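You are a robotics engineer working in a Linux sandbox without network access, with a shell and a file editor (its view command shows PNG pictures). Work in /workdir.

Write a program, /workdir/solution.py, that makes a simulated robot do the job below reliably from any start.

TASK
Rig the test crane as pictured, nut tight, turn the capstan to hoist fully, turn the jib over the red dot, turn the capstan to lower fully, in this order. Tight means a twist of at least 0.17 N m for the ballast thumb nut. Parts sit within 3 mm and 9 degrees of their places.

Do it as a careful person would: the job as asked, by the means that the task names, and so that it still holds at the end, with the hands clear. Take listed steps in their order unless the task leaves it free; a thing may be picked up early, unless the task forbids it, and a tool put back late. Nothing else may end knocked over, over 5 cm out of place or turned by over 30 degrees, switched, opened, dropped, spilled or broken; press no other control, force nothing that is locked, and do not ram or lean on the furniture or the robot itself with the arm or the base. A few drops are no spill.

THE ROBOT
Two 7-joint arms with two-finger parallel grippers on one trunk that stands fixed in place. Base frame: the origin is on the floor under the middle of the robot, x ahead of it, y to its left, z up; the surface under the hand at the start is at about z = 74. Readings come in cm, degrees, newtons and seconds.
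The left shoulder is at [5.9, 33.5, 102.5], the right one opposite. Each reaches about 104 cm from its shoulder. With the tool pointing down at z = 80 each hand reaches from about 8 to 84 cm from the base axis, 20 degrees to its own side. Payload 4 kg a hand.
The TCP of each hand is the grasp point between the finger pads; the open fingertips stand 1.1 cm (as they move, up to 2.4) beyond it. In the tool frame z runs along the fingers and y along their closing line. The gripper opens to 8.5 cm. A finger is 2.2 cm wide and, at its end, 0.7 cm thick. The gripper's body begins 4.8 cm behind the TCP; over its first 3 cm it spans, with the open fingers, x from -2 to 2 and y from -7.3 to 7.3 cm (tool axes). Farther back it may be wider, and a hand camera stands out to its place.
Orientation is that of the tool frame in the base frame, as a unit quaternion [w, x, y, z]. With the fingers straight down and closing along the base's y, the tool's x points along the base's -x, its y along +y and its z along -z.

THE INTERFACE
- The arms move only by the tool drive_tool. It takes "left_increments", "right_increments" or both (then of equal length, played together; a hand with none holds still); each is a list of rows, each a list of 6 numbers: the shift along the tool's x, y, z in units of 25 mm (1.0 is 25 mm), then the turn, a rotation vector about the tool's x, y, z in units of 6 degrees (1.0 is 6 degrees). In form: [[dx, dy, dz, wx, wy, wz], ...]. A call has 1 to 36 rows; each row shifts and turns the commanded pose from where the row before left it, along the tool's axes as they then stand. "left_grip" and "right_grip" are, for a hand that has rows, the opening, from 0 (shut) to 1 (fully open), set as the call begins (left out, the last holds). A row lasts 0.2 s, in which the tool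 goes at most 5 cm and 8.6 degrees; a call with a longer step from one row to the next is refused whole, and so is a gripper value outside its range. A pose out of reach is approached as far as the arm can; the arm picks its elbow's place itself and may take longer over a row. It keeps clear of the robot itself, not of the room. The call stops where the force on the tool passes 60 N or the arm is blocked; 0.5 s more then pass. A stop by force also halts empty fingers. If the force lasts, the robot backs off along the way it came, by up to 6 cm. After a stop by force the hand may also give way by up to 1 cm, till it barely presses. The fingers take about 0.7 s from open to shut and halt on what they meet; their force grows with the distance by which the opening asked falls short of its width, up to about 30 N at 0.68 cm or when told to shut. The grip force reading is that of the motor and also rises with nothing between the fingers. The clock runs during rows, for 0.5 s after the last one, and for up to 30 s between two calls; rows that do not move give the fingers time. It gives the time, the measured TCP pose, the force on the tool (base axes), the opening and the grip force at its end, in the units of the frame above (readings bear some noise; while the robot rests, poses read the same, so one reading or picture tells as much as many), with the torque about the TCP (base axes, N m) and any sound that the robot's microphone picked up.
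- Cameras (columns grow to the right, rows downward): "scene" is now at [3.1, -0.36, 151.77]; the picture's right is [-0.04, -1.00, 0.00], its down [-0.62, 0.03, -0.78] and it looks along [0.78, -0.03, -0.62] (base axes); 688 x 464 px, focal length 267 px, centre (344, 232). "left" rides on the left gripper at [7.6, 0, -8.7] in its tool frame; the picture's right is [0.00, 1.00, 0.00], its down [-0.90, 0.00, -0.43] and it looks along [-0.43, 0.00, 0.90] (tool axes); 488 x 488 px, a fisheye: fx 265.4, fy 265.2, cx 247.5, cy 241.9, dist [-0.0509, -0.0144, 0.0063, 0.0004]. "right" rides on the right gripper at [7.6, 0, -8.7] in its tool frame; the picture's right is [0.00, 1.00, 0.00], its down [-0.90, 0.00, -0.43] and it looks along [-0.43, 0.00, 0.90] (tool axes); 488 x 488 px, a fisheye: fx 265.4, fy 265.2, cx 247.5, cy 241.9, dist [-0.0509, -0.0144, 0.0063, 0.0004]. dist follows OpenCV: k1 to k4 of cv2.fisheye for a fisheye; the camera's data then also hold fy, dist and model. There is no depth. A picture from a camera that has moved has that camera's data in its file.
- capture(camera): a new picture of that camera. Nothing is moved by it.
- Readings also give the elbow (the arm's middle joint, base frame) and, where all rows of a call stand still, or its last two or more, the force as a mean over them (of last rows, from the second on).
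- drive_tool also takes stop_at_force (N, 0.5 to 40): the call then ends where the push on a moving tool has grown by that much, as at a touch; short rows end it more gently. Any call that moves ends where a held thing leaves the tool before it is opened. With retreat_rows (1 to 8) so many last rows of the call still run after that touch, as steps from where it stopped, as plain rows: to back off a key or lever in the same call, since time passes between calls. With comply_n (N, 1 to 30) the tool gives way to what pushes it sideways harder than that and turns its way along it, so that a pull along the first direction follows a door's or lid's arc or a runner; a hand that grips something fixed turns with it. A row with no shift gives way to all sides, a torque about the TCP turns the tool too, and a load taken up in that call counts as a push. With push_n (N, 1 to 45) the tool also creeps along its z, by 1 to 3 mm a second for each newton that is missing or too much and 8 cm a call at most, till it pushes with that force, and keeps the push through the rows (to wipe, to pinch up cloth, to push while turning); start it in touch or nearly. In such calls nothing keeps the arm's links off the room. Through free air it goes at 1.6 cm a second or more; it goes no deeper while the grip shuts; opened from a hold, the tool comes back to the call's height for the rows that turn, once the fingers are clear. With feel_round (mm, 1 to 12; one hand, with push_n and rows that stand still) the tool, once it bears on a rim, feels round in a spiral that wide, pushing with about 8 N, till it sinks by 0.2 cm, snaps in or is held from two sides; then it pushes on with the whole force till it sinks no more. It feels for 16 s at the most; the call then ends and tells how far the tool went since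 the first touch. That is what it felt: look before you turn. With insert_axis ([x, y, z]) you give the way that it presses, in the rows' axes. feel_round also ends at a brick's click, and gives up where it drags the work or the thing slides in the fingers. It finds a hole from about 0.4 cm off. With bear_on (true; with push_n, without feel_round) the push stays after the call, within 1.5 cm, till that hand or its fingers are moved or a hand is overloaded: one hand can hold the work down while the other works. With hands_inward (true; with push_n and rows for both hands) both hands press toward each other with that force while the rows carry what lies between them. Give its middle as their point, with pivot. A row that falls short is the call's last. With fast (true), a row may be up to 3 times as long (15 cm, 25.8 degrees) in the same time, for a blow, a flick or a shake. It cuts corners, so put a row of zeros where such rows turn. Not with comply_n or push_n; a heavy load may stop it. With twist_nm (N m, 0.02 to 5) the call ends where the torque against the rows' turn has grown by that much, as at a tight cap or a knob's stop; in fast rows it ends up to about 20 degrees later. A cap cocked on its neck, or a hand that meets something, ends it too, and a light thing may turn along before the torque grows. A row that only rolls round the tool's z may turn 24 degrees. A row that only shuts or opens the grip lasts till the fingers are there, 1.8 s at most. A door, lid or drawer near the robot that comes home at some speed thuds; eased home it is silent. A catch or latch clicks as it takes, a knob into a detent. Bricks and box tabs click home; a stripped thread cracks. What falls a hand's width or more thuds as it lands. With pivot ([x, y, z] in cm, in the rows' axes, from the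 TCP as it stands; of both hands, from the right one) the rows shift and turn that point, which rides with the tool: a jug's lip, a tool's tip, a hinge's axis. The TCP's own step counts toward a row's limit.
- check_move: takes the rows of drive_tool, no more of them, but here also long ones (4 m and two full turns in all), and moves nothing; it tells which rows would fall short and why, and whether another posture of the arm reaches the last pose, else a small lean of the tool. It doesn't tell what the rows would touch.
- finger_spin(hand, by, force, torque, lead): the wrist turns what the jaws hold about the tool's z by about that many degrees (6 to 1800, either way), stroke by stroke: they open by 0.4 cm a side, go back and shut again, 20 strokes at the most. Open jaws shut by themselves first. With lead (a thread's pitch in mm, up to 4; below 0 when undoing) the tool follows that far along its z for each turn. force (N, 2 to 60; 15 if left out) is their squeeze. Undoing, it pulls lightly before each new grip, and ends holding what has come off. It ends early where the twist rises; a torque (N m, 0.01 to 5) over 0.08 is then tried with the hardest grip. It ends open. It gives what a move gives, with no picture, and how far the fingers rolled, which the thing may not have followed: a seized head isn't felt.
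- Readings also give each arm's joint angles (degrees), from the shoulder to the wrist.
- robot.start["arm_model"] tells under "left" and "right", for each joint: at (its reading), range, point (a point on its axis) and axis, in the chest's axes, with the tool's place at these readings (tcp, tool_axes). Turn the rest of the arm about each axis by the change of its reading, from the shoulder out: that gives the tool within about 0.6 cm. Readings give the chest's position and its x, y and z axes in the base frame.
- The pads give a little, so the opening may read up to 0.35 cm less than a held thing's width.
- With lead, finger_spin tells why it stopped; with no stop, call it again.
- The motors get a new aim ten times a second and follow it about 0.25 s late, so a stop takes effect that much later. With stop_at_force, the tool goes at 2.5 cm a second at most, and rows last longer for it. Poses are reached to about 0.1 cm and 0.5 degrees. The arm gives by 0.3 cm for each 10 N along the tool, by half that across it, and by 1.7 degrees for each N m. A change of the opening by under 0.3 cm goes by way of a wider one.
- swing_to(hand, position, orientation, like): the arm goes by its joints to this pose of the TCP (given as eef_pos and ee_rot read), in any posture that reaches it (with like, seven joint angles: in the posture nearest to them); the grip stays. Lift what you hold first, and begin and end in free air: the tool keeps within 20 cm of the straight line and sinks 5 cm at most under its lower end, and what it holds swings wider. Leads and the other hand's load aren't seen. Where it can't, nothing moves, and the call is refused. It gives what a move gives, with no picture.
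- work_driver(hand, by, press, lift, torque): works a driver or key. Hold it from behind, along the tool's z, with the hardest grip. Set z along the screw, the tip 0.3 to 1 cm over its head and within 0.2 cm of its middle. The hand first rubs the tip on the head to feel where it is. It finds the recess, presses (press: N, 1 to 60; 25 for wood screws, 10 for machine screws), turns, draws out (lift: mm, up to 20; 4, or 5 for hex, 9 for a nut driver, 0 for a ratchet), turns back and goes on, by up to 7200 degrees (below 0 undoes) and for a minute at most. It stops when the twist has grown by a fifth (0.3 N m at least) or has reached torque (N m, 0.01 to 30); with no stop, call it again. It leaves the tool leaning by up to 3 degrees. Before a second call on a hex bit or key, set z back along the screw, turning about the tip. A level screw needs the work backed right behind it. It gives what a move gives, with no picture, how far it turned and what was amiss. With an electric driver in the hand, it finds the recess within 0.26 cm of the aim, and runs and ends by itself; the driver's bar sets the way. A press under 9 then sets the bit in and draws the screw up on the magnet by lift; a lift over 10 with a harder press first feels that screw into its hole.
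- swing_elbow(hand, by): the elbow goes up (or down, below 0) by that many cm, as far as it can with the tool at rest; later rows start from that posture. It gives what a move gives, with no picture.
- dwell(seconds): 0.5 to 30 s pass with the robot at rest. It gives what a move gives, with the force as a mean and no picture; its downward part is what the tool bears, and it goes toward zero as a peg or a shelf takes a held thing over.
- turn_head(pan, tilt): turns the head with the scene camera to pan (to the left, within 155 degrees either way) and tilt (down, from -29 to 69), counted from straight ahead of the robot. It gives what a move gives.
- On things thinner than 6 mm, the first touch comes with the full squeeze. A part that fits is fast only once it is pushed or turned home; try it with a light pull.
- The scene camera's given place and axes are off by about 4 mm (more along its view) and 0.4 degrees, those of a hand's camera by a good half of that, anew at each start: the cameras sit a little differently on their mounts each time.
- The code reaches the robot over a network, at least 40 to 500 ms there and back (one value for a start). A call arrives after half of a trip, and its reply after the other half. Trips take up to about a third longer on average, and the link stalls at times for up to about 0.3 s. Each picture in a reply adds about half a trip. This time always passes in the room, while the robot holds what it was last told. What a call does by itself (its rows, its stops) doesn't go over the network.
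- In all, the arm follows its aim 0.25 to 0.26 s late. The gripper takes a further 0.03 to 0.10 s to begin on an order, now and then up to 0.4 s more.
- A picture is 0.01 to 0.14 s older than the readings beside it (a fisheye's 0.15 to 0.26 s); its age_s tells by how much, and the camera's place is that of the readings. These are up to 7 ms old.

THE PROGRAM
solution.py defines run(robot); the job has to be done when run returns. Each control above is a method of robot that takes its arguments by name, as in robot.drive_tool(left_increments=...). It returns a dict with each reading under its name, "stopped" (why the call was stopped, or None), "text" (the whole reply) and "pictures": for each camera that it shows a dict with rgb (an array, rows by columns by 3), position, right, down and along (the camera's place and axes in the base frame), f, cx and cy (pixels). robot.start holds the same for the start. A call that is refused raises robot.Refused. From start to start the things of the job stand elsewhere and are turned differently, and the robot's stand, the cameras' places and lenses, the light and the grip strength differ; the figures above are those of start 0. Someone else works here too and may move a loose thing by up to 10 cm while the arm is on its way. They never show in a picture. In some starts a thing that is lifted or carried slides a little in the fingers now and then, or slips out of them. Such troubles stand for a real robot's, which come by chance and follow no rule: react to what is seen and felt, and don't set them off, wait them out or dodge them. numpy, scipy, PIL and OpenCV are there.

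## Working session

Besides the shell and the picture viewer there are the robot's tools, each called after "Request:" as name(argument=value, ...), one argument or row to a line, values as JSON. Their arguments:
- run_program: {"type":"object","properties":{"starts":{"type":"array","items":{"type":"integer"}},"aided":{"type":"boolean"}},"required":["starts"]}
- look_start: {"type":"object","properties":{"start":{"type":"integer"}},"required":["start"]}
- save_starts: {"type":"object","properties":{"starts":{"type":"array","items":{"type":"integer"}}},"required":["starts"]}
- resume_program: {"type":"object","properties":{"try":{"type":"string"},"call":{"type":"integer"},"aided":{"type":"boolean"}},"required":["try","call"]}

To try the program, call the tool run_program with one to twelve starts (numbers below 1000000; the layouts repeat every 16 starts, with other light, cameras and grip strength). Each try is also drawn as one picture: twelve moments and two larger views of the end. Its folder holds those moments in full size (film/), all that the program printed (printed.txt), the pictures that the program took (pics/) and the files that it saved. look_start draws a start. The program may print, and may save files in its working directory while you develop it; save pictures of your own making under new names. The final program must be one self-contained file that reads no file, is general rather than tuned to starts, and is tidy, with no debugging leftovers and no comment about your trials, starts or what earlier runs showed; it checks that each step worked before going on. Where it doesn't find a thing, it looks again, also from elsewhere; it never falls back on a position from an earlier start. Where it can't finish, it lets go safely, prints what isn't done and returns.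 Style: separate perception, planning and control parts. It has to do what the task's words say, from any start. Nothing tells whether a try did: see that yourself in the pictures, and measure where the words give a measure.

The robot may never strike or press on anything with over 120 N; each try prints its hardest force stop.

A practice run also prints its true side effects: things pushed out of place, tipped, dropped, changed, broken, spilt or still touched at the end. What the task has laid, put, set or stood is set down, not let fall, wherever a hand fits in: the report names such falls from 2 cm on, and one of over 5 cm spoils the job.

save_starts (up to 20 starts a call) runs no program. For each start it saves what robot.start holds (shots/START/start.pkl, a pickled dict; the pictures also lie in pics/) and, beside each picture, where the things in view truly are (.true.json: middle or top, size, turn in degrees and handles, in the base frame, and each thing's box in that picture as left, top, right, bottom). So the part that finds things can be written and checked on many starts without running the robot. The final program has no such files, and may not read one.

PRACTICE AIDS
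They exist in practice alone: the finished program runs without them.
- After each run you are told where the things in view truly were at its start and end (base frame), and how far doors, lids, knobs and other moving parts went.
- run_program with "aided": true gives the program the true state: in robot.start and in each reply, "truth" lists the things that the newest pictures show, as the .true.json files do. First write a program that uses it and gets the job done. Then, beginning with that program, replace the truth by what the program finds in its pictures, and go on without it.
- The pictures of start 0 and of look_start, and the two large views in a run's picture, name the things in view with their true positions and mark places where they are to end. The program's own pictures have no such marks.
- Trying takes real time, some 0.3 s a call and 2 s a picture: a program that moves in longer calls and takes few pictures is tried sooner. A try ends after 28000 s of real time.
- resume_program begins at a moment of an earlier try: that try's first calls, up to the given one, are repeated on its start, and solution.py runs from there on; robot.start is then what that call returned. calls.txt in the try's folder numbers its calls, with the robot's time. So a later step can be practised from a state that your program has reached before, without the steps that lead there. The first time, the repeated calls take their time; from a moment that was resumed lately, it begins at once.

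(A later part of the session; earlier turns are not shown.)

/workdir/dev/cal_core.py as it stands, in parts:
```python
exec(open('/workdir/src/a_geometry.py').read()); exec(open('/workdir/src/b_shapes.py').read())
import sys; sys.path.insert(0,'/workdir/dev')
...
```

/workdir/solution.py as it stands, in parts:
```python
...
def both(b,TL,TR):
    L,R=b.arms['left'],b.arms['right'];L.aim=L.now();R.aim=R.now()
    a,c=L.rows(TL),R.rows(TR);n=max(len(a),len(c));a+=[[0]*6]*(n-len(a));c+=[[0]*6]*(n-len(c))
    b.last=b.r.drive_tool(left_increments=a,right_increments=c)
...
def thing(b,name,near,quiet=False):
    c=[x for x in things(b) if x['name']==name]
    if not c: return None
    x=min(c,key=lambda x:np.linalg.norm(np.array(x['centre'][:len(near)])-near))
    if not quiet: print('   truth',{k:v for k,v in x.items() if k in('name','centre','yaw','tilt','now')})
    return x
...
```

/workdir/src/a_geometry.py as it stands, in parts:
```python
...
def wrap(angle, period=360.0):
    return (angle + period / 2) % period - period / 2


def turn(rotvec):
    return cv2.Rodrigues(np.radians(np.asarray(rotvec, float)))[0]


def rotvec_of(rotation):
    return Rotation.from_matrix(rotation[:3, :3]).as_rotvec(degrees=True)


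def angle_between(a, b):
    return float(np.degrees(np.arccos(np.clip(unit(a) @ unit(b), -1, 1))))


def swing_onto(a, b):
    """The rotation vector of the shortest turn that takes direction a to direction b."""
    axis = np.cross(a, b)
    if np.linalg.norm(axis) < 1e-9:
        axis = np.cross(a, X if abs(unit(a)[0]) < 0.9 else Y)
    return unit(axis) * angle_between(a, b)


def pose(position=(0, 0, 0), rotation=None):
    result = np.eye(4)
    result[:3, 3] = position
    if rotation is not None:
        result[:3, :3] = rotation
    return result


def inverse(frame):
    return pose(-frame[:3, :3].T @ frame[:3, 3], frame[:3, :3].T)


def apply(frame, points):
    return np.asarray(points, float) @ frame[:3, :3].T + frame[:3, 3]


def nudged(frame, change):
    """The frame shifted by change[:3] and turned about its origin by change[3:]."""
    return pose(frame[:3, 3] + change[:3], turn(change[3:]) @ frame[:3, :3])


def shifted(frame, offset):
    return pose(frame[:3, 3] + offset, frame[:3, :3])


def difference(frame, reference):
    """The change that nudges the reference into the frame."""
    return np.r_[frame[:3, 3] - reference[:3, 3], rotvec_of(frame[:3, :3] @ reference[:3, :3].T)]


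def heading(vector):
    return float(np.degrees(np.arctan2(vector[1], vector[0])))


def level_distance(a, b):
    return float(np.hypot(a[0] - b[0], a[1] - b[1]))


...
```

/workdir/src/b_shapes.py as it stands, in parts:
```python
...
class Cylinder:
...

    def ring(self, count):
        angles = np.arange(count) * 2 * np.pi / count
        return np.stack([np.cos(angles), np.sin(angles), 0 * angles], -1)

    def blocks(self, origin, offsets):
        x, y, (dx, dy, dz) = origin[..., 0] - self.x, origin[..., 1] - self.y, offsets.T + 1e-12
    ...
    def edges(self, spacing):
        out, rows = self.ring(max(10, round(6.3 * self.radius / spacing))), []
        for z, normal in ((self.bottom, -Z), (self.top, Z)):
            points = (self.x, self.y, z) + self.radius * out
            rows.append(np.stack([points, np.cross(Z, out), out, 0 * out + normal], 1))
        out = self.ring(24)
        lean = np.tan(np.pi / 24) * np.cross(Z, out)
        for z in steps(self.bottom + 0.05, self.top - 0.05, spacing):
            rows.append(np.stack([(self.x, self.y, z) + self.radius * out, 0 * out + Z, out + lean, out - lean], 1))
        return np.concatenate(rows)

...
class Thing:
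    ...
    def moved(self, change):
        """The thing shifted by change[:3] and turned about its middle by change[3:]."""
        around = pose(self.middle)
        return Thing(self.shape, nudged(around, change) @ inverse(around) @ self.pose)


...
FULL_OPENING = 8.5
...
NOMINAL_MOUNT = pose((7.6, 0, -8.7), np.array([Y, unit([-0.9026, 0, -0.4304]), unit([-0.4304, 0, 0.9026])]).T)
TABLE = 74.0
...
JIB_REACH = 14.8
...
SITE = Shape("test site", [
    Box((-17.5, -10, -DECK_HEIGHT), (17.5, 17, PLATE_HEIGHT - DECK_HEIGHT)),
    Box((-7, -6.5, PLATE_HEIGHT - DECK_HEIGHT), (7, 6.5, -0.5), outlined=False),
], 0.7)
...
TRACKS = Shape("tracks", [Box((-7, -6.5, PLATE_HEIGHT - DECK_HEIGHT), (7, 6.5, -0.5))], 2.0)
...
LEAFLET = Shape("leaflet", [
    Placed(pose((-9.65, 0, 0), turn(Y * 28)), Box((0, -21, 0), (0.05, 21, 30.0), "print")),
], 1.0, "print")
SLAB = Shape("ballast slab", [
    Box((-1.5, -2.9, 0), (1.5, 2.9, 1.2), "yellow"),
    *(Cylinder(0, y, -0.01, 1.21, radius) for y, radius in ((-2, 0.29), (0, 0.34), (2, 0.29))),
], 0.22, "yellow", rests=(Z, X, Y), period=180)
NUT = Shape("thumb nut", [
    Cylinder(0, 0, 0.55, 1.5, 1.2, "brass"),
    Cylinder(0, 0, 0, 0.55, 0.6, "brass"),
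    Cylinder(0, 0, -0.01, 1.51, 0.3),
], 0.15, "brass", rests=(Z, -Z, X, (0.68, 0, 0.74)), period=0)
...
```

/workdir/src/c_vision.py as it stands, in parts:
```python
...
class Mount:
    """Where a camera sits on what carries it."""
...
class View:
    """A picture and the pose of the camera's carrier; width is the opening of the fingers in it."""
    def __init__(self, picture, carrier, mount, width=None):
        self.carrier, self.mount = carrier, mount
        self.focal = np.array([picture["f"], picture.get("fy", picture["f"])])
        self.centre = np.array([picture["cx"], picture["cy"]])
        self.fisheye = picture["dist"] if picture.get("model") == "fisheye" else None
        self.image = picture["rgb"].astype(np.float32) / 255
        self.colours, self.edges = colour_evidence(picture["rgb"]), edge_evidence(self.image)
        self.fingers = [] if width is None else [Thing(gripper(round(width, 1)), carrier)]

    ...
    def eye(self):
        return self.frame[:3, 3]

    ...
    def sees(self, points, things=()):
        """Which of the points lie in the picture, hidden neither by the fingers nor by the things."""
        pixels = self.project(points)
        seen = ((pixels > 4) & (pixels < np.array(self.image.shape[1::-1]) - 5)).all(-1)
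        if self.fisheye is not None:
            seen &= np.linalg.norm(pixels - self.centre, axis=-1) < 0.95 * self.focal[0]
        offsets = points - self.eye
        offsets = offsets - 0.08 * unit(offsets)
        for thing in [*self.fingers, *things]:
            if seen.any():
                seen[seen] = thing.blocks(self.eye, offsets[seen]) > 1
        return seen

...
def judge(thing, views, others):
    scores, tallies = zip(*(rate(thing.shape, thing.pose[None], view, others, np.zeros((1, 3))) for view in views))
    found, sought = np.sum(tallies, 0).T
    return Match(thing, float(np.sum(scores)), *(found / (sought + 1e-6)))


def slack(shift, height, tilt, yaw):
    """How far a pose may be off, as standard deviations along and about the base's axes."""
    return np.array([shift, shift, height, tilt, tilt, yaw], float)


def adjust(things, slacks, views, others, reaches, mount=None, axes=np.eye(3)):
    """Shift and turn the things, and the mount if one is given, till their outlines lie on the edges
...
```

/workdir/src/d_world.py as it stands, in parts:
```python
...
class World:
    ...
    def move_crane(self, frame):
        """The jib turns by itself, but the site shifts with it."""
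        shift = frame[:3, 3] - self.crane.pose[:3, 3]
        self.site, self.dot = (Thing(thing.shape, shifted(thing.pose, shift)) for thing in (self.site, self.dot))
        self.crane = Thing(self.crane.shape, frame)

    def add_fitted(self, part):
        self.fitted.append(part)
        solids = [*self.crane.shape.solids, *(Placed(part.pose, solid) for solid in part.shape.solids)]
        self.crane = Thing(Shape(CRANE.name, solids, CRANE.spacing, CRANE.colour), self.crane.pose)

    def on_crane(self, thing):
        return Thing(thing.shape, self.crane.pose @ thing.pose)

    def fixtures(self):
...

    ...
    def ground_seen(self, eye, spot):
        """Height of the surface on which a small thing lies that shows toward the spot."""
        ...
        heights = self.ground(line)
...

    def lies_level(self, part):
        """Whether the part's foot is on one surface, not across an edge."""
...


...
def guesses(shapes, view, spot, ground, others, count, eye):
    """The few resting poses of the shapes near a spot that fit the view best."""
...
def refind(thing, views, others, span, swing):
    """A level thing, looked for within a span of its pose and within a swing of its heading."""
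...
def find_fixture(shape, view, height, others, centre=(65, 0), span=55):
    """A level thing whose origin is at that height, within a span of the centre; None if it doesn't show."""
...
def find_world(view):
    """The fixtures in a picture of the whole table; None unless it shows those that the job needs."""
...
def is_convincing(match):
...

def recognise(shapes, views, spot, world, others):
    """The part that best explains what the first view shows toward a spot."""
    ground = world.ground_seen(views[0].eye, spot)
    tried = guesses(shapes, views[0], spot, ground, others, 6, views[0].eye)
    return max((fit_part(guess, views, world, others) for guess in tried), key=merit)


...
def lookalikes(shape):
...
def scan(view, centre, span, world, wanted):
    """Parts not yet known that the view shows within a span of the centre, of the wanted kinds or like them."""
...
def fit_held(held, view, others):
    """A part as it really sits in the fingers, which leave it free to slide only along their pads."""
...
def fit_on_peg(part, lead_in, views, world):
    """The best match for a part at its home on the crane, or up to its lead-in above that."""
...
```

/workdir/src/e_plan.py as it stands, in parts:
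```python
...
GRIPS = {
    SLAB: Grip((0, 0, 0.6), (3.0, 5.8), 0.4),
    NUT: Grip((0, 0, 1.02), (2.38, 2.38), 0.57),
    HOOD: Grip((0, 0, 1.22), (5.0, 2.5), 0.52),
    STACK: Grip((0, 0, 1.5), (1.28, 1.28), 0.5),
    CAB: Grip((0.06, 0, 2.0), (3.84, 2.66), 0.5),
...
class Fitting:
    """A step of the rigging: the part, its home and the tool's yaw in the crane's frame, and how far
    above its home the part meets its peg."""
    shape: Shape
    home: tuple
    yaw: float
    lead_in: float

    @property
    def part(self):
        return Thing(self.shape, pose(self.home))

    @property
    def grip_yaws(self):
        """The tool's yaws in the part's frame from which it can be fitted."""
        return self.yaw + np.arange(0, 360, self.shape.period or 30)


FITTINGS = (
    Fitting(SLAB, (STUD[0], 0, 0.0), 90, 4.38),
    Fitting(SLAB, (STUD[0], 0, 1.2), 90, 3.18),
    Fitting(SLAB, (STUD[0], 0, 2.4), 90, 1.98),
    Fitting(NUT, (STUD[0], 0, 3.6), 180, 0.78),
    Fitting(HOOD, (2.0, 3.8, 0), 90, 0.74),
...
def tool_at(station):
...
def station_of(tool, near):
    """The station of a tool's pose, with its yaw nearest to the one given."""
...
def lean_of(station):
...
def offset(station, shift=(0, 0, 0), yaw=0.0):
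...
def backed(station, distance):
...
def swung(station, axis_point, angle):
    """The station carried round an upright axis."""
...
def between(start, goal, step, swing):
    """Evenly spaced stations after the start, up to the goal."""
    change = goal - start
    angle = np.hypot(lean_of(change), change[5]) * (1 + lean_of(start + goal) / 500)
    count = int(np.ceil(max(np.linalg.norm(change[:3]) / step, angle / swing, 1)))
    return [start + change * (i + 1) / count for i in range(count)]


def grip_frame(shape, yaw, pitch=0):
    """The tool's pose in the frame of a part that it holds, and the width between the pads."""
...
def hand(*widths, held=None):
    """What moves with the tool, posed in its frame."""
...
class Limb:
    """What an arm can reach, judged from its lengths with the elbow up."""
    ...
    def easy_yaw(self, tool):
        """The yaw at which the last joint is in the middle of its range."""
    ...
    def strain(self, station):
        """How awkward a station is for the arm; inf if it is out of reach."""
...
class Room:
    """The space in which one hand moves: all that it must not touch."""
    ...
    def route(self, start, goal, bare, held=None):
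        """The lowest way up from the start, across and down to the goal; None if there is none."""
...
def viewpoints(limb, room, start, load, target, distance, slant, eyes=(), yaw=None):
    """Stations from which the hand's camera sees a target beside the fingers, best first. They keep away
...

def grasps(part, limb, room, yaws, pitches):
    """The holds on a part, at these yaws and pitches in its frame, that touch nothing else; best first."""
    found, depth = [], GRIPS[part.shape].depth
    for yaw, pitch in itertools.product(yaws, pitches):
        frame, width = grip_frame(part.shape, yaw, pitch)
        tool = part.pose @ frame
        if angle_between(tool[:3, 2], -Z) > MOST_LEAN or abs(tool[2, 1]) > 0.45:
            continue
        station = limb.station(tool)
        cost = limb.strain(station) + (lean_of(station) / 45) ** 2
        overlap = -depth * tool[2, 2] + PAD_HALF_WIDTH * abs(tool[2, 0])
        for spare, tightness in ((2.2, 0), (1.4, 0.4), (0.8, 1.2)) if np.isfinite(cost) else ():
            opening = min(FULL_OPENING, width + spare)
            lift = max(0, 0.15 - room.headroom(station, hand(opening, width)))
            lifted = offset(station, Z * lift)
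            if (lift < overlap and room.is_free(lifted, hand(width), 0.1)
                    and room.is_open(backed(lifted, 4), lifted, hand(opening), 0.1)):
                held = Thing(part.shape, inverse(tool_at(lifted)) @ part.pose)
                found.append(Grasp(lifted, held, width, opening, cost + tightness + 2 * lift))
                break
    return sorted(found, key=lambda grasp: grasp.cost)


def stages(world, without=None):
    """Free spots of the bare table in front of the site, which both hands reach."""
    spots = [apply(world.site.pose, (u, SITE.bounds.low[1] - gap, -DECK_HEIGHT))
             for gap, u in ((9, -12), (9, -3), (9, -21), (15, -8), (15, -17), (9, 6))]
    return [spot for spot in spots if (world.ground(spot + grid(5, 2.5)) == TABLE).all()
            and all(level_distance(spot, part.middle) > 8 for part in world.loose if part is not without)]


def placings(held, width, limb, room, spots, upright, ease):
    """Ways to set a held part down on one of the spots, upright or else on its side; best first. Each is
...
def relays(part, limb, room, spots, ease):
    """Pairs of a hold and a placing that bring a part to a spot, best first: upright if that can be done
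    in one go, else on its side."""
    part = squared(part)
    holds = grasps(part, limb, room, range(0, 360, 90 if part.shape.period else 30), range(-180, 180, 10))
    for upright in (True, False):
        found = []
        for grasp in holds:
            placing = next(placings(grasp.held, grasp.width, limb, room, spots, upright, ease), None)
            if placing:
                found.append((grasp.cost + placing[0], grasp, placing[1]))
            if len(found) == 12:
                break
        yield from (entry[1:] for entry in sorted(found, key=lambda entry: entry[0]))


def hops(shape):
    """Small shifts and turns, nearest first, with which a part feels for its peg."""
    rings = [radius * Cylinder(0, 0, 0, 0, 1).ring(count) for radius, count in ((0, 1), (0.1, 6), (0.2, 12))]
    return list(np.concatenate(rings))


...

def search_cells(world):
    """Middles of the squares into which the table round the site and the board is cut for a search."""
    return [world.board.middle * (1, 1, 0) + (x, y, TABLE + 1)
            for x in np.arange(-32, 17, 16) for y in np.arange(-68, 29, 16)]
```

```bash
cd /workdir; python - <<'E'
p='src/e_plan.py';s=open(p).read()
s=s.replace("(1 + lean_of(start + goal) / 500)","(1 + max(lean_of(start), lean_of(goal)) / 250)")
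s=s.replace('''
    @property
    def grip_yaws(self):
        """The tool's yaws in the part's frame from which it can be fitted."""
        return self.yaw + np.arange(0, 360, self.shape.period or 30)
''','')
s=s.replace('''def grasps(part, limb, room, yaws, pitches):
    """The holds on a part, at these yaws and pitches in its frame, that touch nothing else; best first."""
    found, depth = [], GRIPS[part.shape].depth
    for yaw, pitch in itertools.product(yaws, pitches):
''','''def grasps(options, limb, room):
    """Those holds that touch nothing else, best first. An option is a part, and a yaw and pitch in its frame."""
    found = []
    for part, yaw, pitch in options:
''').replace("overlap = -depth * tool[2, 2]","overlap = -GRIPS[part.shape].depth * tool[2, 2]")
s=s.replace('''def stages(world''','''def fitting_options(part, fitting):
    """The holds from which an upright part can be fitted: one for each way round in which it is the same."""
    plumb = part.moved(np.r_[0, 0, 0, swing_onto(part.pose[:3, 2], Z)])
    return [(Thing(part.shape, plumb.pose @ pose(rotation=turn(Z * yaw))), fitting.yaw, 0)
            for yaw in range(0, 360, part.shape.period or 30)]


def fitting_strain(part, fitting, limb):
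    """How awkward it is for an arm to take an upright part for its fitting."""
    tools = [twin.pose @ grip_frame(twin.shape, yaw)[0] for twin, yaw, _ in fitting_options(part, fitting)[:2]]
    return min(limb.strain(limb.station(tool)) for tool in tools) if part.shape.period else 0.0


def stages(world''')
s=s.replace('''    holds = grasps(part, limb, room, range(0, 360, 90 if part.shape.period else 30), range(-180, 180, 10))
''','''    options = itertools.product([part], range(0, 360, 90 if part.shape.period else 30), range(-180, 180, 10))
    holds = grasps(options, limb, room)
''')
a=s.index('def hops(');b=s.index('def search_cells')
s=s[:a]+'''def hops():
    """Small level shifts, nearest first, with which a part feels for its peg."""
    return np.concatenate([radius * ring(count) for radius, count in ((0, 1), (0.1, 6), (0.2, 12))])


'''+s[b:]
open(p,'w').write(s)
p='src/b_shapes.py';s=open(p).read()
s=s.replace('''    def ring(self, count):
        angles = np.arange(count) * 2 * np.pi / count
        return np.stack([np.cos(angles), np.sin(angles), 0 * angles], -1)

''','').replace('self.ring(','ring(')
open(p,'w').write(s)
p='src/a_geometry.py';s=open(p).read()
s+='''

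def ring(count):
    """Evenly spaced level directions."""
    angles = np.arange(count) * 2 * np.pi / count
    return np.stack([np.cos(angles), np.sin(angles), 0 * angles], -1)
'''
open(p,'w').write(s)
p='src/c_vision.py';s=open(p).read()
s=s.replace("self.fingers = [] if","self.in_front = [] if").replace("*self.fingers, *things","*self.in_front, *things")
s=s.replace("hidden neither by the fingers nor by the things","hidden neither by the hand nor by the things")
open(p,'w').write(s)
p='src/d_world.py';s=open(p).read()
s=s.replace('''def recognise(shapes, views, spot, world, others):
    """The part that best explains what the first view shows toward a spot."""
    ground = world.ground_seen(views[0].eye, spot)
    tried = guesses(shapes, views[0], spot, ground, others, 6, views[0].eye)
''','''def recognise(shapes, views, spot, world, others, earlier=()):
    """The part that best explains what the first view shows toward a spot; earlier ones are tried too."""
    ground = world.ground_seen(views[0].eye, spot)
    tried = [*guesses(shapes, views[0], spot, ground, others, 6, views[0].eye), *earlier]
''')
open(p,'w').write(s)
E
cat > src/f_control.py <<'E'


# =============================================================================
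# Control: the robot's moves, each checked against its readings.
# =============================================================================

GIVE = np.array([0.015, 0.015, 0.03])
PARK_POSTURES = {"left": [-5, 20, -30, 83, 9, 80, 0], "right": [-5, 19, -40, 84, 12, 80, 0]}


class Setback(Exception):
    """A step went wrong in a way that another attempt may mend."""


class Body:
    """The robot and its latest readings. clicks counts the parts heard to snap home."""

    def __init__(self, robot):
        self.robot, self.readings, self.clicks = robot, robot.start, 0

    def call(self, control, **arguments):
        try:
            reply = getattr(self.robot, control)(**arguments)
        except self.robot.Refused as refusal:
            raise Setback(f"{control} was refused ({refusal})") from None
        self.readings = {**self.readings, **reply}
        self.clicks += any(line.startswith("heard") and ("snap" in line or "click" in line)
                           for line in reply["text"].splitlines())
        return reply

    def look(self, pan, tilt):
        self.call("turn_head", pan=pan, tilt=tilt)
        self.call("dwell", seconds=0.5)
        picture = self.call("capture", camera="scene")["pictures"]["scene"]
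        axes = Rotation.from_matrix(np.transpose([picture["right"], picture["down"], picture["along"]]))
        return View(picture, pose(picture["position"], axes.as_matrix()), Mount(np.eye(4)))


class Arm:
    """One arm. held is the part in its fingers, posed in the tool's frame."""

    def __init__(self, body, side):
        self.body, self.side, self.mount = body, side, Mount(NOMINAL_MOUNT)
        self.held, self.held_width = None, 0.0
        model = body.readings["arm_model"][side]
        self.limb = Limb(np.add(body.readings["chest position"], model["point"][1]))
        self.roll_sense = -np.sign(np.dot(model["axis"][6], model["tool_axes"][2]))
        self.park = np.array([34, 42 * np.sign(self.limb.shoulder[1]), TABLE + 30, 0, 0, 0], float)
        self.park_joints = None

    def read(self, name):
        return np.array(self.body.readings[f"{self.side}_{name}"], float)

    @property
    def tool(self):
        return pose(self.read("eef_pos"), Rotation.from_quat(np.roll(self.read("ee_rot"), -1)).as_matrix())

    @property
    def station(self):
        tool = self.tool
        return station_of(tool, self.limb.easy_yaw(tool) + self.roll_sense * self.read("joint angles")[6])

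    @property
    def width(self):
        return float(self.read("gripper_width").clip(0, FULL_OPENING))

    def path(self, waypoints, step=4.5, swing=8.0, pause=True):
        """Stations through the waypoints; with a pause at each, so that no corner is cut."""
        stations = [self.station]
        for waypoint in waypoints:
            if np.abs(waypoint - stations[-1]).max() > 0.01:
                stations += between(stations[-1], waypoint, step, swing) + [waypoint] * pause
        return stations[1:] or stations

    def rows(self, stations):
        changes = (inverse(a) @ b for a, b in itertools.pairwise([self.tool, *map(tool_at, stations)]))
        return [np.r_[change[:3, 3] / 2.5, rotvec_of(change) / 6].round(5).tolist() for change in changes]

    def can_follow(self, waypoints):
        rows = self.rows(self.path(waypoints, 20, 40, pause=False))
        try:
            return "every row is in reach" in self.body.call("check_move", **{f"{self.side}_increments": rows})["text"]
        except Setback:
            return False

    def drive(self, stations, opening=None, **options):
        """Go through the stations. True if a touch or twist that the options wait for ended the move."""
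        rows = self.rows(stations)
        if opening is not None:
            options[f"{self.side}_grip"] = float(np.clip(opening / FULL_OPENING, 0, 1))
        for first in range(0, len(rows), 36):
            stopped = self.body.call("drive_tool", **{f"{self.side}_increments": rows[first:first + 36]},
                                     **options)["stopped"]
            if self.held and (self.width < self.held_width - 0.7 or "left the tool" in (stopped or "")):
                name, self.held = self.held.shape.name, None
                raise Setback(f"the {name} slipped out of the {self.side} hand")
            if stopped and ("stop_at_force" in options or "twist_nm" in options):
                return True
            if stopped:
                raise Setback(f"the {self.side} arm was stopped ({stopped})")
        return False

    def is_at(self, station, distance, angle):
        error = difference(tool_at(station), self.tool)
        return np.linalg.norm(error[:3]) < distance and np.linalg.norm(error[3:]) < angle

    def travel(self, way, opening=None):
        """Follow a route. Its way down starts afresh from where the tool has really come to."""
        for leg in (way[:-1], way[-1:]):
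            if opening is not None or not self.is_at(leg[-1], 0.2, 1) or len(leg) > 1:
                self.drive(self.path(leg), opening)
            if not self.is_at(leg[-1], 2, 5):
                raise Setback(f"the {self.side} hand fell short of its aim")
            opening = None

    def settle(self, station, tolerance=0.05):
        """Go to a station close by, and trim the pose till it is exact across the tool."""
        self.drive(self.path([station]))
        for _ in range(3):
            error = station - self.station
            if np.hypot(*error[:2]) < tolerance and np.abs(error[3:]).max() < 0.6:
                break
            self.drive([self.station + 0.6 * error])

    def feel(self, station, force=4.0, step=0.2):
        """Go slowly toward a station. True if the tool touched something on the way."""
        return self.drive(self.path([station], step, 3, pause=False), stop_at_force=force)

    def ease(self):
        """Give way to what pushes the tool, till next to no force is left."""
        self.drive([offset(self.station, GIVE * self.read("contact_force"))])

    def press(self, force):
        self.drive([self.station] * 4, push_n=force)
        self.ease()

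    def set_fingers(self, opening):
        self.drive([self.station], opening)

    def grip(self, held, width):
        self.set_fingers(0)
        if abs(self.width - width) > 0.45:
            self.set_fingers(width + 1.5)
            raise Setback(f"the {self.side} hand didn't get a proper hold of the {held.shape.name}")
        self.held, self.held_width = held, self.width

    def release(self, spare):
        self.held = None
        self.set_fingers(self.width + spare)

    def withdraw(self, distance):
        self.drive(self.path([backed(self.station, distance)], 2.0))

    def spin(self, angle, pitch, torque):
        """Screw on what is between the jaws. True once it bears the torque."""
        reply = self.body.call("finger_spin", hand=self.side, by=angle, lead=pitch, torque=torque)
        return "torque asked for" in reply["text"]

    def look(self):
        picture = self.body.call("capture", camera=self.side)["pictures"][self.side]
        return View(picture, self.tool, self.mount, self.width)

    def rise_clear(self):
        """From a pose high over the table: up, and back toward the trunk, before anything is known."""
        high = offset(self.station, Z * max(0, TABLE + 35 - self.station[2]))
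        self.drive(self.path([high, np.r_[self.park[:2], high[2:]]]))

    def reset_posture(self):
        """Swing to the parking pose in the usual posture, unless the arm is there in that posture."""
        if self.park_joints is None or np.abs(self.read("joint angles") - self.park_joints).max() > 35:
            orientation = np.roll(Rotation.from_matrix(tool_at(self.park)[:3, :3]).as_quat(), 1)
            self.body.call("swing_to", hand=self.side, position=self.park[:3].tolist(),
                           orientation=orientation.tolist(), like=PARK_POSTURES[self.side])
            self.park_joints = self.read("joint angles")


class Bench:
    """Both arms at the table: moves that keep clear of all that is known. One arm works at a time."""

    def __init__(self, robot):
        self.body = Body(robot)
        self.left, self.right = Arm(self.body, "left"), Arm(self.body, "right")
        self.world, self.working = None, None

    def room(self, arm, without=None):
        other = self.left if arm is self.right else self.right
        return Room(self.world, [Thing(thing.shape, other.tool) for thing in hand(other.width)], without)

    def use(self, arm):
        if self.working is not arm:
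            self.park()
        self.working = arm

    def park(self):
        arm = self.working
        if arm:
            way = self.room(arm).route(arm.station, arm.park, hand(arm.width), arm.held)
            if not way:
                raise Setback(f"the {arm.side} hand has no free way back")
            arm.travel(way)
            self.working = None
            arm.reset_posture()

    def way(self, arm, goal, opening=None, onward=()):
        """A free way to the goal that the arm can follow, as well as the waypoints after it; or None."""
        self.use(arm)
        way = self.room(arm).route(arm.station, goal, hand(arm.width, opening or arm.width), arm.held)
        return way if way and arm.can_follow([*way, *onward]) else None

    def go(self, arm, goal, opening=None):
        way = self.way(arm, goal, opening)
        if not way:
            raise Setback(f"the {arm.side} hand has no free way to its aim")
        arm.travel(way, opening)

    def views(self, arm, target, count, distance, slant=26, yaw=None):
        """Up to so many pictures of a target, from different sides."""
        self.use(arm)
        opening, views = None if arm.held else 1.0, []
        for _ in range(count):
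            stations = viewpoints(arm.limb, self.room(arm), arm.station, hand(opening or arm.width, held=arm.held),
                                  target, distance, slant, [view.eye for view in views], yaw)
            way = next(filter(None, (self.way(arm, station, opening) for station in itertools.islice(stations, 8))),
                       None)
            if not way:
                break
            arm.travel(way, opening)
            views.append(arm.look())
        return views

    def set_down(self, arm, station):
        """Lower the held part at a station till the table bears it, and let go."""
        self.go(arm, offset(station, 2.5 * Z))
        if not arm.feel(offset(station, -1.5 * Z), 3.0):
            raise Setback(f"the {arm.held.shape.name} didn't meet the table")
        self.world.loose.append(Thing(arm.held.shape, arm.tool @ arm.held.pose))
        arm.release(1.5)
        arm.withdraw(4.5)

    def empty_hand(self):
        """Lift the working hand clear. A part that is fast stays where it is; one that isn't is set down."""
        arm = self.working
        if not arm:
            return
        if arm.held and arm.feel(offset(arm.station, 1.2 * Z), 5.0):
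            arm.release(0.8)
        if not arm.held:
            arm.withdraw(3)
            return
        for upright in (True, False):
            options = placings(arm.held, arm.width, arm.limb, self.room(arm), stages(self.world), upright, lambda _: 0)
            for _, station, _ in itertools.islice(options, 8):
                if self.way(arm, offset(station, 2.5 * Z), onward=[station]):
                    return self.set_down(arm, station)
        raise Setback(f"there is no place to set the {arm.held.shape.name} down")

    def persist(self, step, attempts):
        """Run a step, given the attempt's number, till it meets no setback."""
        for attempt in range(attempts):
            try:
                if attempt:
                    self.empty_hand()
                return step(attempt)
            except Setback as setback:
                print(f"Setback: {setback}.")
                if attempt == attempts - 1:
                    raise
E
cat > src/g_job.py <<'E'


# =============================================================================
# The job: finding the crane, fetching and fitting the parts, and working the crane.
# =============================================================================

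CLOSE_UP, OVERVIEW = 20, 28
NUT_PITCH_MM, NUT_TORQUE = 1.0, 0.25
CAPSTAN_TRAVEL, HOOK_LOWERED, HOOK_HOISTED = 300, -1.92, 5.93


def find_fixtures(bench):
    """With both arms out of the way, find the crane, the dot, the board and the leaflet from the head."""
    for arm in (bench.left, bench.right):
        arm.rise_clear()
        arm.reset_posture()
    for pan, tilt in ((0, 48), (-12, 40), (12, 55), (-30, 48), (30, 48)):
        bench.world = find_world(bench.body.look(pan, tilt)) or bench.world
        if bench.world and bench.world.leaflet:
            return
    if not bench.world:
        raise Setback("the crane, its red dot or the parts board doesn't show")


def calibrate(bench):
    """Measure the fixtures exactly, and with them how the cameras sit on the hands."""
    world, left, right = bench.world, bench.left, bench.right
    views = []
    for yaw, distance in ((0, 30), (-90, 24), (90, 26), (160, 21)):
        views += bench.views(right, apply(world.crane.pose, (-4, 0, 4)), 2, distance, yaw=yaw)
    if len(views) < 4:
        raise Setback("the right hand can't look at the crane")
    crane = refind(world.crane, views[:1], [], 2, 2).thing
    crane, = adjust([crane], [slack(0.6, 0.01, 0.03, 1)], views, [], (8, 6, 4, 3, 2, 2), right.mount)
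    if judge(crane, views, []).rim < 0.4:
        raise Setback("the crane doesn't show clearly")
    world.crane, world.site = crane, Thing(SITE, crane.pose)
    world.dot = refind(world.dot, views, [crane], 2, 0).thing

    views = [view for yaw in (-70, 70) for view in bench.views(left, world.board.middle + Z, 2, 30, yaw=yaw)]
    if len(views) < 2:
        raise Setback("the left hand can't look at the board")
    board = refind(world.board, views[:1], [crane], 2, 2).thing
    world.board, _ = adjust([board, crane], [slack(0.6, 0.01, 0.03, 1), slack(0.03, 0.01, 0.03, 0.1)],
                            views, [], (8, 6, 4, 3, 2, 2), left.mount)
    if world.leaflet:
        foot = apply(world.leaflet.pose, (LEAFLET.bounds.low[0] - 3, 0, 3))
        match = refind(world.leaflet, bench.views(left, foot, 1, 32, 40) + views, [crane], 3, 4)
        world.leaflet = match.thing if match.rim > 0.3 else world.leaflet
    world.doubt = 0.0


def check_crane(bench, views):
    """Measure the crane again in these views; if it isn't there, find it from the head."""
    world = bench.world
    match = refind(world.crane, views, [], 1.5, 6) if views else None
    if match and match.rim > 0.3 and match.colour > 0.6:
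        return world.move_crane(match.thing.pose)
    bench.empty_hand()
    found = find_fixture(world.crane.shape, bench.body.look(0, 48), world.crane.pose[2, 3], [])
    if found and level_distance(found.middle, world.crane.middle) > 1.5:
        world.move_crane(found.pose)
    raise Setback("the crane doesn't show where it stood")


class Fetcher:
    """Finds the loose parts and brings them into the right hand."""

    def __init__(self, bench):
        self.bench, self.world = bench, bench.world
        self.last_seen, self.mistaken = self.world.board.middle, []

    def missing(self):
        """The shapes of the parts that are neither fitted nor known to lie somewhere."""
        shapes = [fitting.shape for fitting in FITTINGS[len(self.world.fitted):]]
        for part in self.world.loose:
            if part.shape in shapes:
                shapes.remove(part.shape)
        return shapes

    def arms_for(self, spot):
        """Both arms, the better one for a spot first: the right one as far as it reaches with ease."""
        arms = [self.bench.right, self.bench.left]
        right, left = (level_distance(spot, arm.limb.shoulder) for arm in arms)
        return arms if right < max(66, left) else arms[::-1]

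    def search(self, is_done, slant):
        """Look over the table, outward from where a part was last seen."""
        bench, cells, cell = self.bench, search_cells(self.world), np.r_[self.last_seen[:2], TABLE + 1]

        def nearer_arm(spot):
            return min((bench.left, bench.right), key=lambda arm: level_distance(spot, arm.limb.shoulder))

        while cells and not is_done():
            cell[2] = self.world.ground(cell + 9 * Z)[0] + 1
            for view in bench.views(nearer_arm(cell), cell, 1, OVERVIEW, slant):
                self.world.loose += [part for part in scan(view, cell, 13, self.world, self.missing())
                                     if sum(level_distance(part.middle, spot) < 1.5 for spot in self.mistaken) < 2]
            cells.sort(key=lambda spot: level_distance(spot, self.last_seen) + 0.2 * level_distance(spot, cell)
                       + 10 * (nearer_arm(spot) is not bench.working))
            cell = cells.pop(0)

    def find(self, shape):
        """The nearest loose part of that shape. If none is known it is searched for, at last also where
        another part was seen that looks like it."""
        def known():
            return [part for part in self.world.loose if part.shape is shape]

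        for slant in (26, 40, 15):
            self.search(known, slant)
            if known():
                return min(known(), key=lambda part: level_distance(part.middle, self.bench.right.limb.shoulder))
            self.world.loose = [part for part in self.world.loose if part.shape not in lookalikes(shape)]
            self.mistaken = []
        raise LookupError(f"the {shape.name} is nowhere to be seen")

    def inspect(self, arm, part):
        """The part as it shows from close by, and those views; no views if the arm can't look at it."""
        world, self.last_seen = self.world, part.middle
        views = self.bench.views(arm, part.middle, 2, CLOSE_UP)
        if not views:
            return part, views
        world.loose.remove(part)
        match = recognise(lookalikes(part.shape), views, part.middle, world, world.fixtures() + world.loose, [part])
        if not is_convincing(match):
            self.mistaken.append(part.middle)
            raise Setback(f"the {part.shape.name} isn't where it was seen")
        world.loose.append(match.thing)
        if match.thing.shape is not part.shape:
            raise Setback(f"what was taken for the {part.shape.name} is the {match.thing.shape.name}")
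        return match.thing, views

    def pick(self, arm, part, grasp, onward=()):
        """Take the part with this hold. False if the arm has no way to it, or none onward."""
        way = self.bench.way(arm, backed(grasp.station, 4), grasp.opening, [grasp.station, *onward])
        if not way:
            return False
        arm.travel(way, grasp.opening)
        self.world.loose.remove(part)
        view, others = arm.look(), self.world.fixtures() + self.world.loose
        match = judge(adjust([part], [slack(0.1, 0.03, 0.3, 1)], [view], others, (3, 2))[0], [view], others)
        if match.shown > 0.4 and (match.colour < 0.3 or match.rim < 0.2):
            raise Setback(f"the {part.shape.name} has been moved")
        arm.settle(backed(grasp.station, 3), 0.1)
        if arm.feel(grasp.station, 4.0, 0.4) and not arm.is_at(grasp.station, 0.35, 3):
            raise Setback(f"the fingers met something on their way to the {part.shape.name}")
        miss = apply(inverse(arm.tool), grasp.station[:3]) * (1, 0, 1)
        arm.grip(Thing(part.shape, shifted(grasp.held.pose, miss)), grasp.width)
        return True

    def take(self, part, fitting):
        """Take a part for its fitting, if it stands upright and the right hand can get at it."""
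        arm = self.bench.right
        if part.tilt > 8 or not self.world.lies_level(part):
            return False
        holds = grasps(fitting_options(part, fitting), arm.limb, self.bench.room(arm, part))
        return any(self.pick(arm, part, grasp) for grasp in holds[:6])

    def relay(self, arm, part, fitting):
        """Move a part to a free spot near the right hand, standing it up on the way."""
        plans = relays(part, arm.limb, self.bench.room(arm, part), stages(self.world, part),
                       lambda placed: fitting_strain(placed, fitting, self.bench.right.limb))
        for grasp, placing in itertools.islice(plans, 24):
            if self.pick(arm, part, grasp, [offset(grasp.station, 7 * Z), offset(placing, 7 * Z), placing]):
                try:
                    self.bench.set_down(arm, placing)
                finally:
                    self.last_seen = arm.station[:3]
                return True
        return False

    def fetch(self, fitting):
        """Ends with the part in the right hand, held as its fitting needs it."""
        for _ in range(4):
            part = self.find(fitting.shape)
            for arm in self.arms_for(part.middle):
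                part, views = self.inspect(arm, part)
                if views and arm is self.bench.right and self.take(part, fitting):
                    return
                if views and self.relay(arm, part, fitting):
                    break
            else:
                self.bench.park()
                raise Setback(f"neither hand can get at the {fitting.shape.name}")
        raise Setback(f"the {fitting.shape.name} won't stand upright")


def nominal_hold(fitting):
    """The part in the tool's frame when it is held just as planned, and its width between the pads."""
    frame, width = grip_frame(fitting.shape, fitting.yaw)
    return Thing(fitting.shape, inverse(frame)), width


class Fitter:
    """Puts parts on the crane with the right hand."""

    def __init__(self, bench, fetcher):
        self.bench, self.world, self.arm, self.fetcher = bench, bench.world, bench.right, fetcher

    def seat(self, fitting, held):
        """The station at which a part so held is at its home."""
        return self.arm.limb.station(self.world.on_crane(fitting.part).pose @ inverse(held.pose))

    def peg_top(self, fitting):
        return self.world.on_crane(fitting.part).pose[:3, 3] + Z * (fitting.lead_in + 0.5)

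    def check_hold(self, view, planned):
        """See how the part sits in the fingers; if it has slid far, it has to be taken afresh."""
        match = fit_held(planned, view, [self.world.crane])
        view.in_front.append(Thing(planned.shape, view.carrier @ match.thing.pose))
        self.arm.held = match.thing
        slid = np.linalg.norm(match.thing.middle - planned.middle)
        tipped = angle_between(match.thing.pose[:3, 2], planned.pose[:3, 2])
        if match.rim < 0.25 or slid > 0.5 or tipped > 7:
            raise Setback(f"the {planned.shape.name} has slid in the fingers")

    def line_up(self, fitting):
        """Bring the held part over its peg, by what the camera shows of both."""
        planned = self.arm.held
        views = self.bench.views(self.arm, self.peg_top(fitting), 1, CLOSE_UP + 2,
                                 yaw=self.seat(fitting, planned)[5])
        for view in views:
            self.check_hold(view, planned)
        check_crane(self.bench, views)
        self.bench.go(self.arm, offset(self.seat(fitting, self.arm.held), Z * (fitting.lead_in + 1.2)))
        self.check_hold(self.arm.look(), planned)

    def lower(self, seat, force=4.0):
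        """Lower the part straight down till it bears. Gives its height over its home."""
        station = self.arm.station
        self.arm.feel(np.r_[station[:2], seat[2] - 0.4, station[3:]], force)
        return self.arm.station[2] - seat[2]

    def slide_home(self, fitting, seat):
        """Work a slab that has found the stud down over the pins."""
        for yaw in (0, 0, 1.5, -1.5, 3, -3, 5, -5):
            self.arm.ease()
            station = self.arm.station
            self.arm.drive([np.r_[station[:3] + 0.25 * Z, seat[3:5], seat[5] + yaw]])
            if self.lower(seat, 6.0) < 0.25:
                return True
        return False

    def start_thread(self, fitting, seat):
        """Give the nut half a turn on the stud; it has caught if it then resists a light pull."""
        arm = self.arm
        axis, start = apply(arm.tool, arm.held.pose[:3, 3]), arm.station
        arm.drive([swung(start, axis, -angle) for angle in np.arange(7.5, 181, 7.5)], push_n=3)
        arm.ease()
        if arm.feel(offset(arm.station, 0.45 * Z), 3.0, 0.1):
            return True
        arm.drive(arm.path([offset(arm.station, 0.3 * Z), offset(start, 0.6 * Z)]))
        return False

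    def press_home(self, fitting, seat):
        """Press the part, harder once it gives, till it clicks or is down at its home."""
        clicks = self.bench.body.clicks
        for force in (7, 12, 18):
            self.arm.press(force)
            gap = self.arm.station[2] - seat[2]
            if self.bench.body.clicks > clicks or gap > fitting.lead_in - 0.12:
                break
        return gap < 0.3

    def engage(self, fitting, seat):
        """Lower the part from over its peg. True if it went on."""
        gap = self.lower(seat)
        if fitting.shape is SLAB:
            return gap < 0.25 or gap < fitting.lead_in - 0.4 and self.slide_home(fitting, seat)
        if fitting.shape is NUT:
            return gap < fitting.lead_in - 0.06 and self.start_thread(fitting, seat)
        return self.press_home(fitting, seat)

    def insert(self, fitting):
        """Feel for the peg, in small hops round where it was seen."""
        seat = self.seat(fitting, self.arm.held)
        for hop in hops():
            over = offset(seat, hop + Z * (fitting.lead_in + 0.35))
            if self.arm.station[2] < over[2]:
                self.arm.drive(self.arm.path([np.r_[self.arm.station[:2], over[2], self.arm.station[3:]]], 1.0))
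            self.arm.settle(over)
            if self.engage(fitting, seat):
                return
        raise Setback(f"the {fitting.shape.name} didn't find its peg")

    def retake(self, fitting, gap):
        """Grip a part that sits on its peg, and go on with it."""
        held, width = nominal_hold(fitting)
        seat = self.seat(fitting, held)
        self.bench.go(self.arm, offset(seat, Z * (gap + 4)), width + 1.0)
        self.arm.settle(offset(seat, Z * (gap + 3)))
        self.arm.feel(offset(seat, Z * gap))
        self.arm.grip(held, width)
        if fitting.shape is NUT and gap < fitting.lead_in - 0.3:
            return
        if not self.engage(fitting, seat):
            self.insert(fitting)

    def tighten(self, fitting):
        """Run the nut down with the fingers and make it tight."""
        arm, (held, _) = self.arm, nominal_hold(fitting)
        seat = self.seat(fitting, held)
        for turns in range(0, 12, 2):
            arm.settle(offset(seat, Z * max(0, 0.4 - turns * NUT_PITCH_MM / 10)))
            if arm.spin(720, NUT_PITCH_MM, NUT_TORQUE):
                return
        raise Setback("the thumb nut doesn't get tight")

    def gap_on_peg(self, fitting):
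        """How far above its home the part is seen to sit on its peg; None if it isn't there."""
        views = self.bench.views(self.arm, self.peg_top(fitting), 2, CLOSE_UP)
        if not views:
            raise Setback("the right hand can't look at the crane")
        home = self.world.on_crane(fitting.part)
        for view in views:
            view.in_front.append(home)
        check_crane(self.bench, views)
        for view in views:
            view.in_front.remove(home)
        match = fit_on_peg(fitting.part, fitting.lead_in, views, self.world)
        error = match.thing.middle - self.world.on_crane(fitting.part).middle
        there = match.colour > 0.45 and match.rim > 0.35 and np.hypot(*error[:2]) < 0.4 and error[2] > -0.35
        return error[2] if there else None

    def fit(self, fitting, attempt):
        """One attempt at a step of the rigging; a later one first looks whether the part is on already."""
        gap = self.gap_on_peg(fitting) if attempt else None
        if gap is None:
            self.bench.persist(lambda _: self.fetcher.fetch(fitting), 10)
            try:
                self.line_up(fitting)
                self.insert(fitting)
            finally:
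                self.fetcher.last_seen = self.arm.station[:3]
        else:
            self.retake(fitting, gap)
        self.arm.release(0.8)
        if fitting.shape is NUT:
            self.tighten(fitting)
        self.arm.withdraw(4.5)
        gap = self.gap_on_peg(fitting)
        if gap is None or gap > 0.3:
            raise Setback(f"the {fitting.shape.name} doesn't sit at its home")
        self.world.add_fitted(fitting.part)


class Operator:
    """Works the rigged crane with the right hand."""

    def __init__(self, bench):
        self.bench, self.world, self.arm = bench, bench.world, bench.right

    def look_over(self):
        """Measure the crane and the dot again."""
        world = self.world
        views = self.bench.views(self.arm, apply(world.crane.pose, (-2, 0, 5.5)), 2, CLOSE_UP + 4)
        check_crane(self.bench, views)
        match = refind(world.dot, views, [world.crane, Thing(TRACKS, world.site.pose)], 0.6, 0)
        if match.shown > 0.5 and match.rim > 0.5:
            world.dot = match.thing

    def hook_height(self):
        middle = apply(self.world.crane.pose, (JIB_REACH, 0, (HOOK_LOWERED + HOOK_HOISTED) / 2))
        for distance in (24, 30):
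            views = self.bench.views(self.arm, middle, 2, distance, 50)
            height = hook_height(views, self.world) if views else None
            if height is not None:
                return height
        raise Setback("the hook block doesn't show")

    def come_down(self, station, opening):
        """Bring the open fingers down round something on the crane."""
        self.bench.go(self.arm, offset(station, 4 * Z), opening)
        self.arm.settle(offset(station, 2.5 * Z))
        if self.arm.feel(station, 4.0, 0.4):
            raise Setback("the fingers met the crane")
        self.arm.settle(station)

    def turn_capstan(self, sense, angle):
        """Turn the knob with a light grip, stroke by stroke, up to its stop, which is about that far off."""
        arm, knob = self.arm, FITTINGS[-1]
        held, width = nominal_hold(knob)
        middle = arm.limb.station(self.world.on_crane(knob.part).pose @ inverse(held.pose))
        middle[5] = arm.limb.easy_yaw(tool_at(middle))
        while angle > -30:
            stroke = min(180, angle + 30)
            start = offset(middle, yaw=-sense * stroke / 2)
            self.come_down(start, width + 1.2)
            arm.set_fingers(width - 0.22)
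            if arm.width < width - 0.15:
                raise Setback("the fingers missed the capstan knob")
            arm.ease()
            brisk, start = float(np.clip(angle - 20, 0, stroke)), arm.station
            stopped = brisk > 0 and arm.drive(between(start, offset(start, yaw=sense * brisk), 1, 6), twist_nm=0.15)
            if not stopped and brisk < stroke:
                stopped = arm.drive(between(arm.station, offset(start, yaw=sense * stroke), 1, 1.5), twist_nm=0.07)
            angle -= abs(arm.station[5] - start[5]) if stopped else stroke
            arm.release(1.0)
            arm.withdraw(3)
            if stopped:
                return angle < 20
        return True

    def wind(self, end):
        """Turn the capstan till the hook block is at this end of its travel. Clockwise hoists."""
        sense, at_stop = -1 if end == HOOK_HOISTED else 1, False
        for _ in range(5):
            self.look_over()
            angle = sense * (self.hook_height() - end) / (HOOK_HOISTED - HOOK_LOWERED) * CAPSTAN_TRAVEL
            if at_stop and angle < 18:
                return
            at_stop = self.turn_capstan(sense, max(angle, 0))
        raise Setback("the hook block doesn't come to the end of its travel")

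    def slew(self, tolerance):
        """Turn the jib, by the ballast, till it stands over the red dot."""
        arm, world = self.arm, self.world
        for _ in range(4):
            self.look_over()
            pivot = world.crane.pose[:3, 3]
            angle = wrap(heading(world.dot.middle - pivot) - heading(world.crane.pose[:3, 0]))
            if abs(angle) < tolerance:
                return
            ballast, (_, width) = world.on_crane(FITTINGS[1].part), grip_frame(SLAB, 0)
            stations = [arm.limb.station(ballast.pose @ grip_frame(SLAB, yaw)[0]) for yaw in (0, 180)]
            self.come_down(min(stations, key=lambda station: arm.limb.strain(station)
                               + arm.limb.strain(swung(station, pivot, angle))), width + 1.6)
            arm.grip(Thing(SLAB, inverse(arm.tool) @ ballast.pose), width)
            arm.ease()
            start, turns = arm.station, np.linspace(0, angle, 2 + int(abs(angle) / 3))[1:]
            arm.drive([swung(start, pivot, part) for part in turns], stop_at_force=15)
            world.move_crane(nudged(world.crane.pose, np.r_[0, 0, 0, 0, 0, arm.station[5] - start[5]]))
            arm.release(1.4)
            arm.withdraw(5)
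        raise Setback("the jib doesn't come over the red dot")


def job(bench):
    """Do the job; gives the name of each step before it is begun."""
    yield "finding the crane"
    bench.persist(lambda _: find_fixtures(bench), 2)
    bench.persist(lambda _: calibrate(bench), 3)
    fetcher = Fetcher(bench)
    bench.persist(lambda _: fetcher.search(lambda: not fetcher.missing(), 26), 3)
    fitter = Fitter(bench, fetcher)
    for fitting in FITTINGS:
        yield f"fitting the {fitting.shape.name}"
        bench.persist(functools.partial(fitter.fit, fitting), 6)
    operator = Operator(bench)
    yield "hoisting"
    bench.persist(lambda _: operator.wind(HOOK_HOISTED), 3)
    yield "turning the jib"
    bench.persist(lambda _: operator.slew(2.0), 3)
    yield "lowering"
    bench.persist(lambda _: operator.wind(HOOK_LOWERED), 3)
    bench.persist(lambda _: operator.slew(5.0), 3)


def run(robot):
    bench, step = Bench(robot), None
    try:
        for step in job(bench):
            print(f"Now {step}.")
        print("The crane is rigged and tested.")
    except (Setback, LookupError) as trouble:
        print(f"Not done: {step} and all after it, since {trouble}.")
    try:
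        bench.persist(lambda attempt: bench.park() if attempt or not (bench.working and bench.working.held)
                      else (bench.empty_hand(), bench.park()), 3)
    except Setback:
        print("A hand could not be brought clear.")
E
cat src/[a-g]_*.py > solution.py; python -c "
import ast;ast.parse(open('solution.py').read())"; wc solution.py; awk 'length>120' solution.py
```

```text
 1952 10820 91604 solution.py
```

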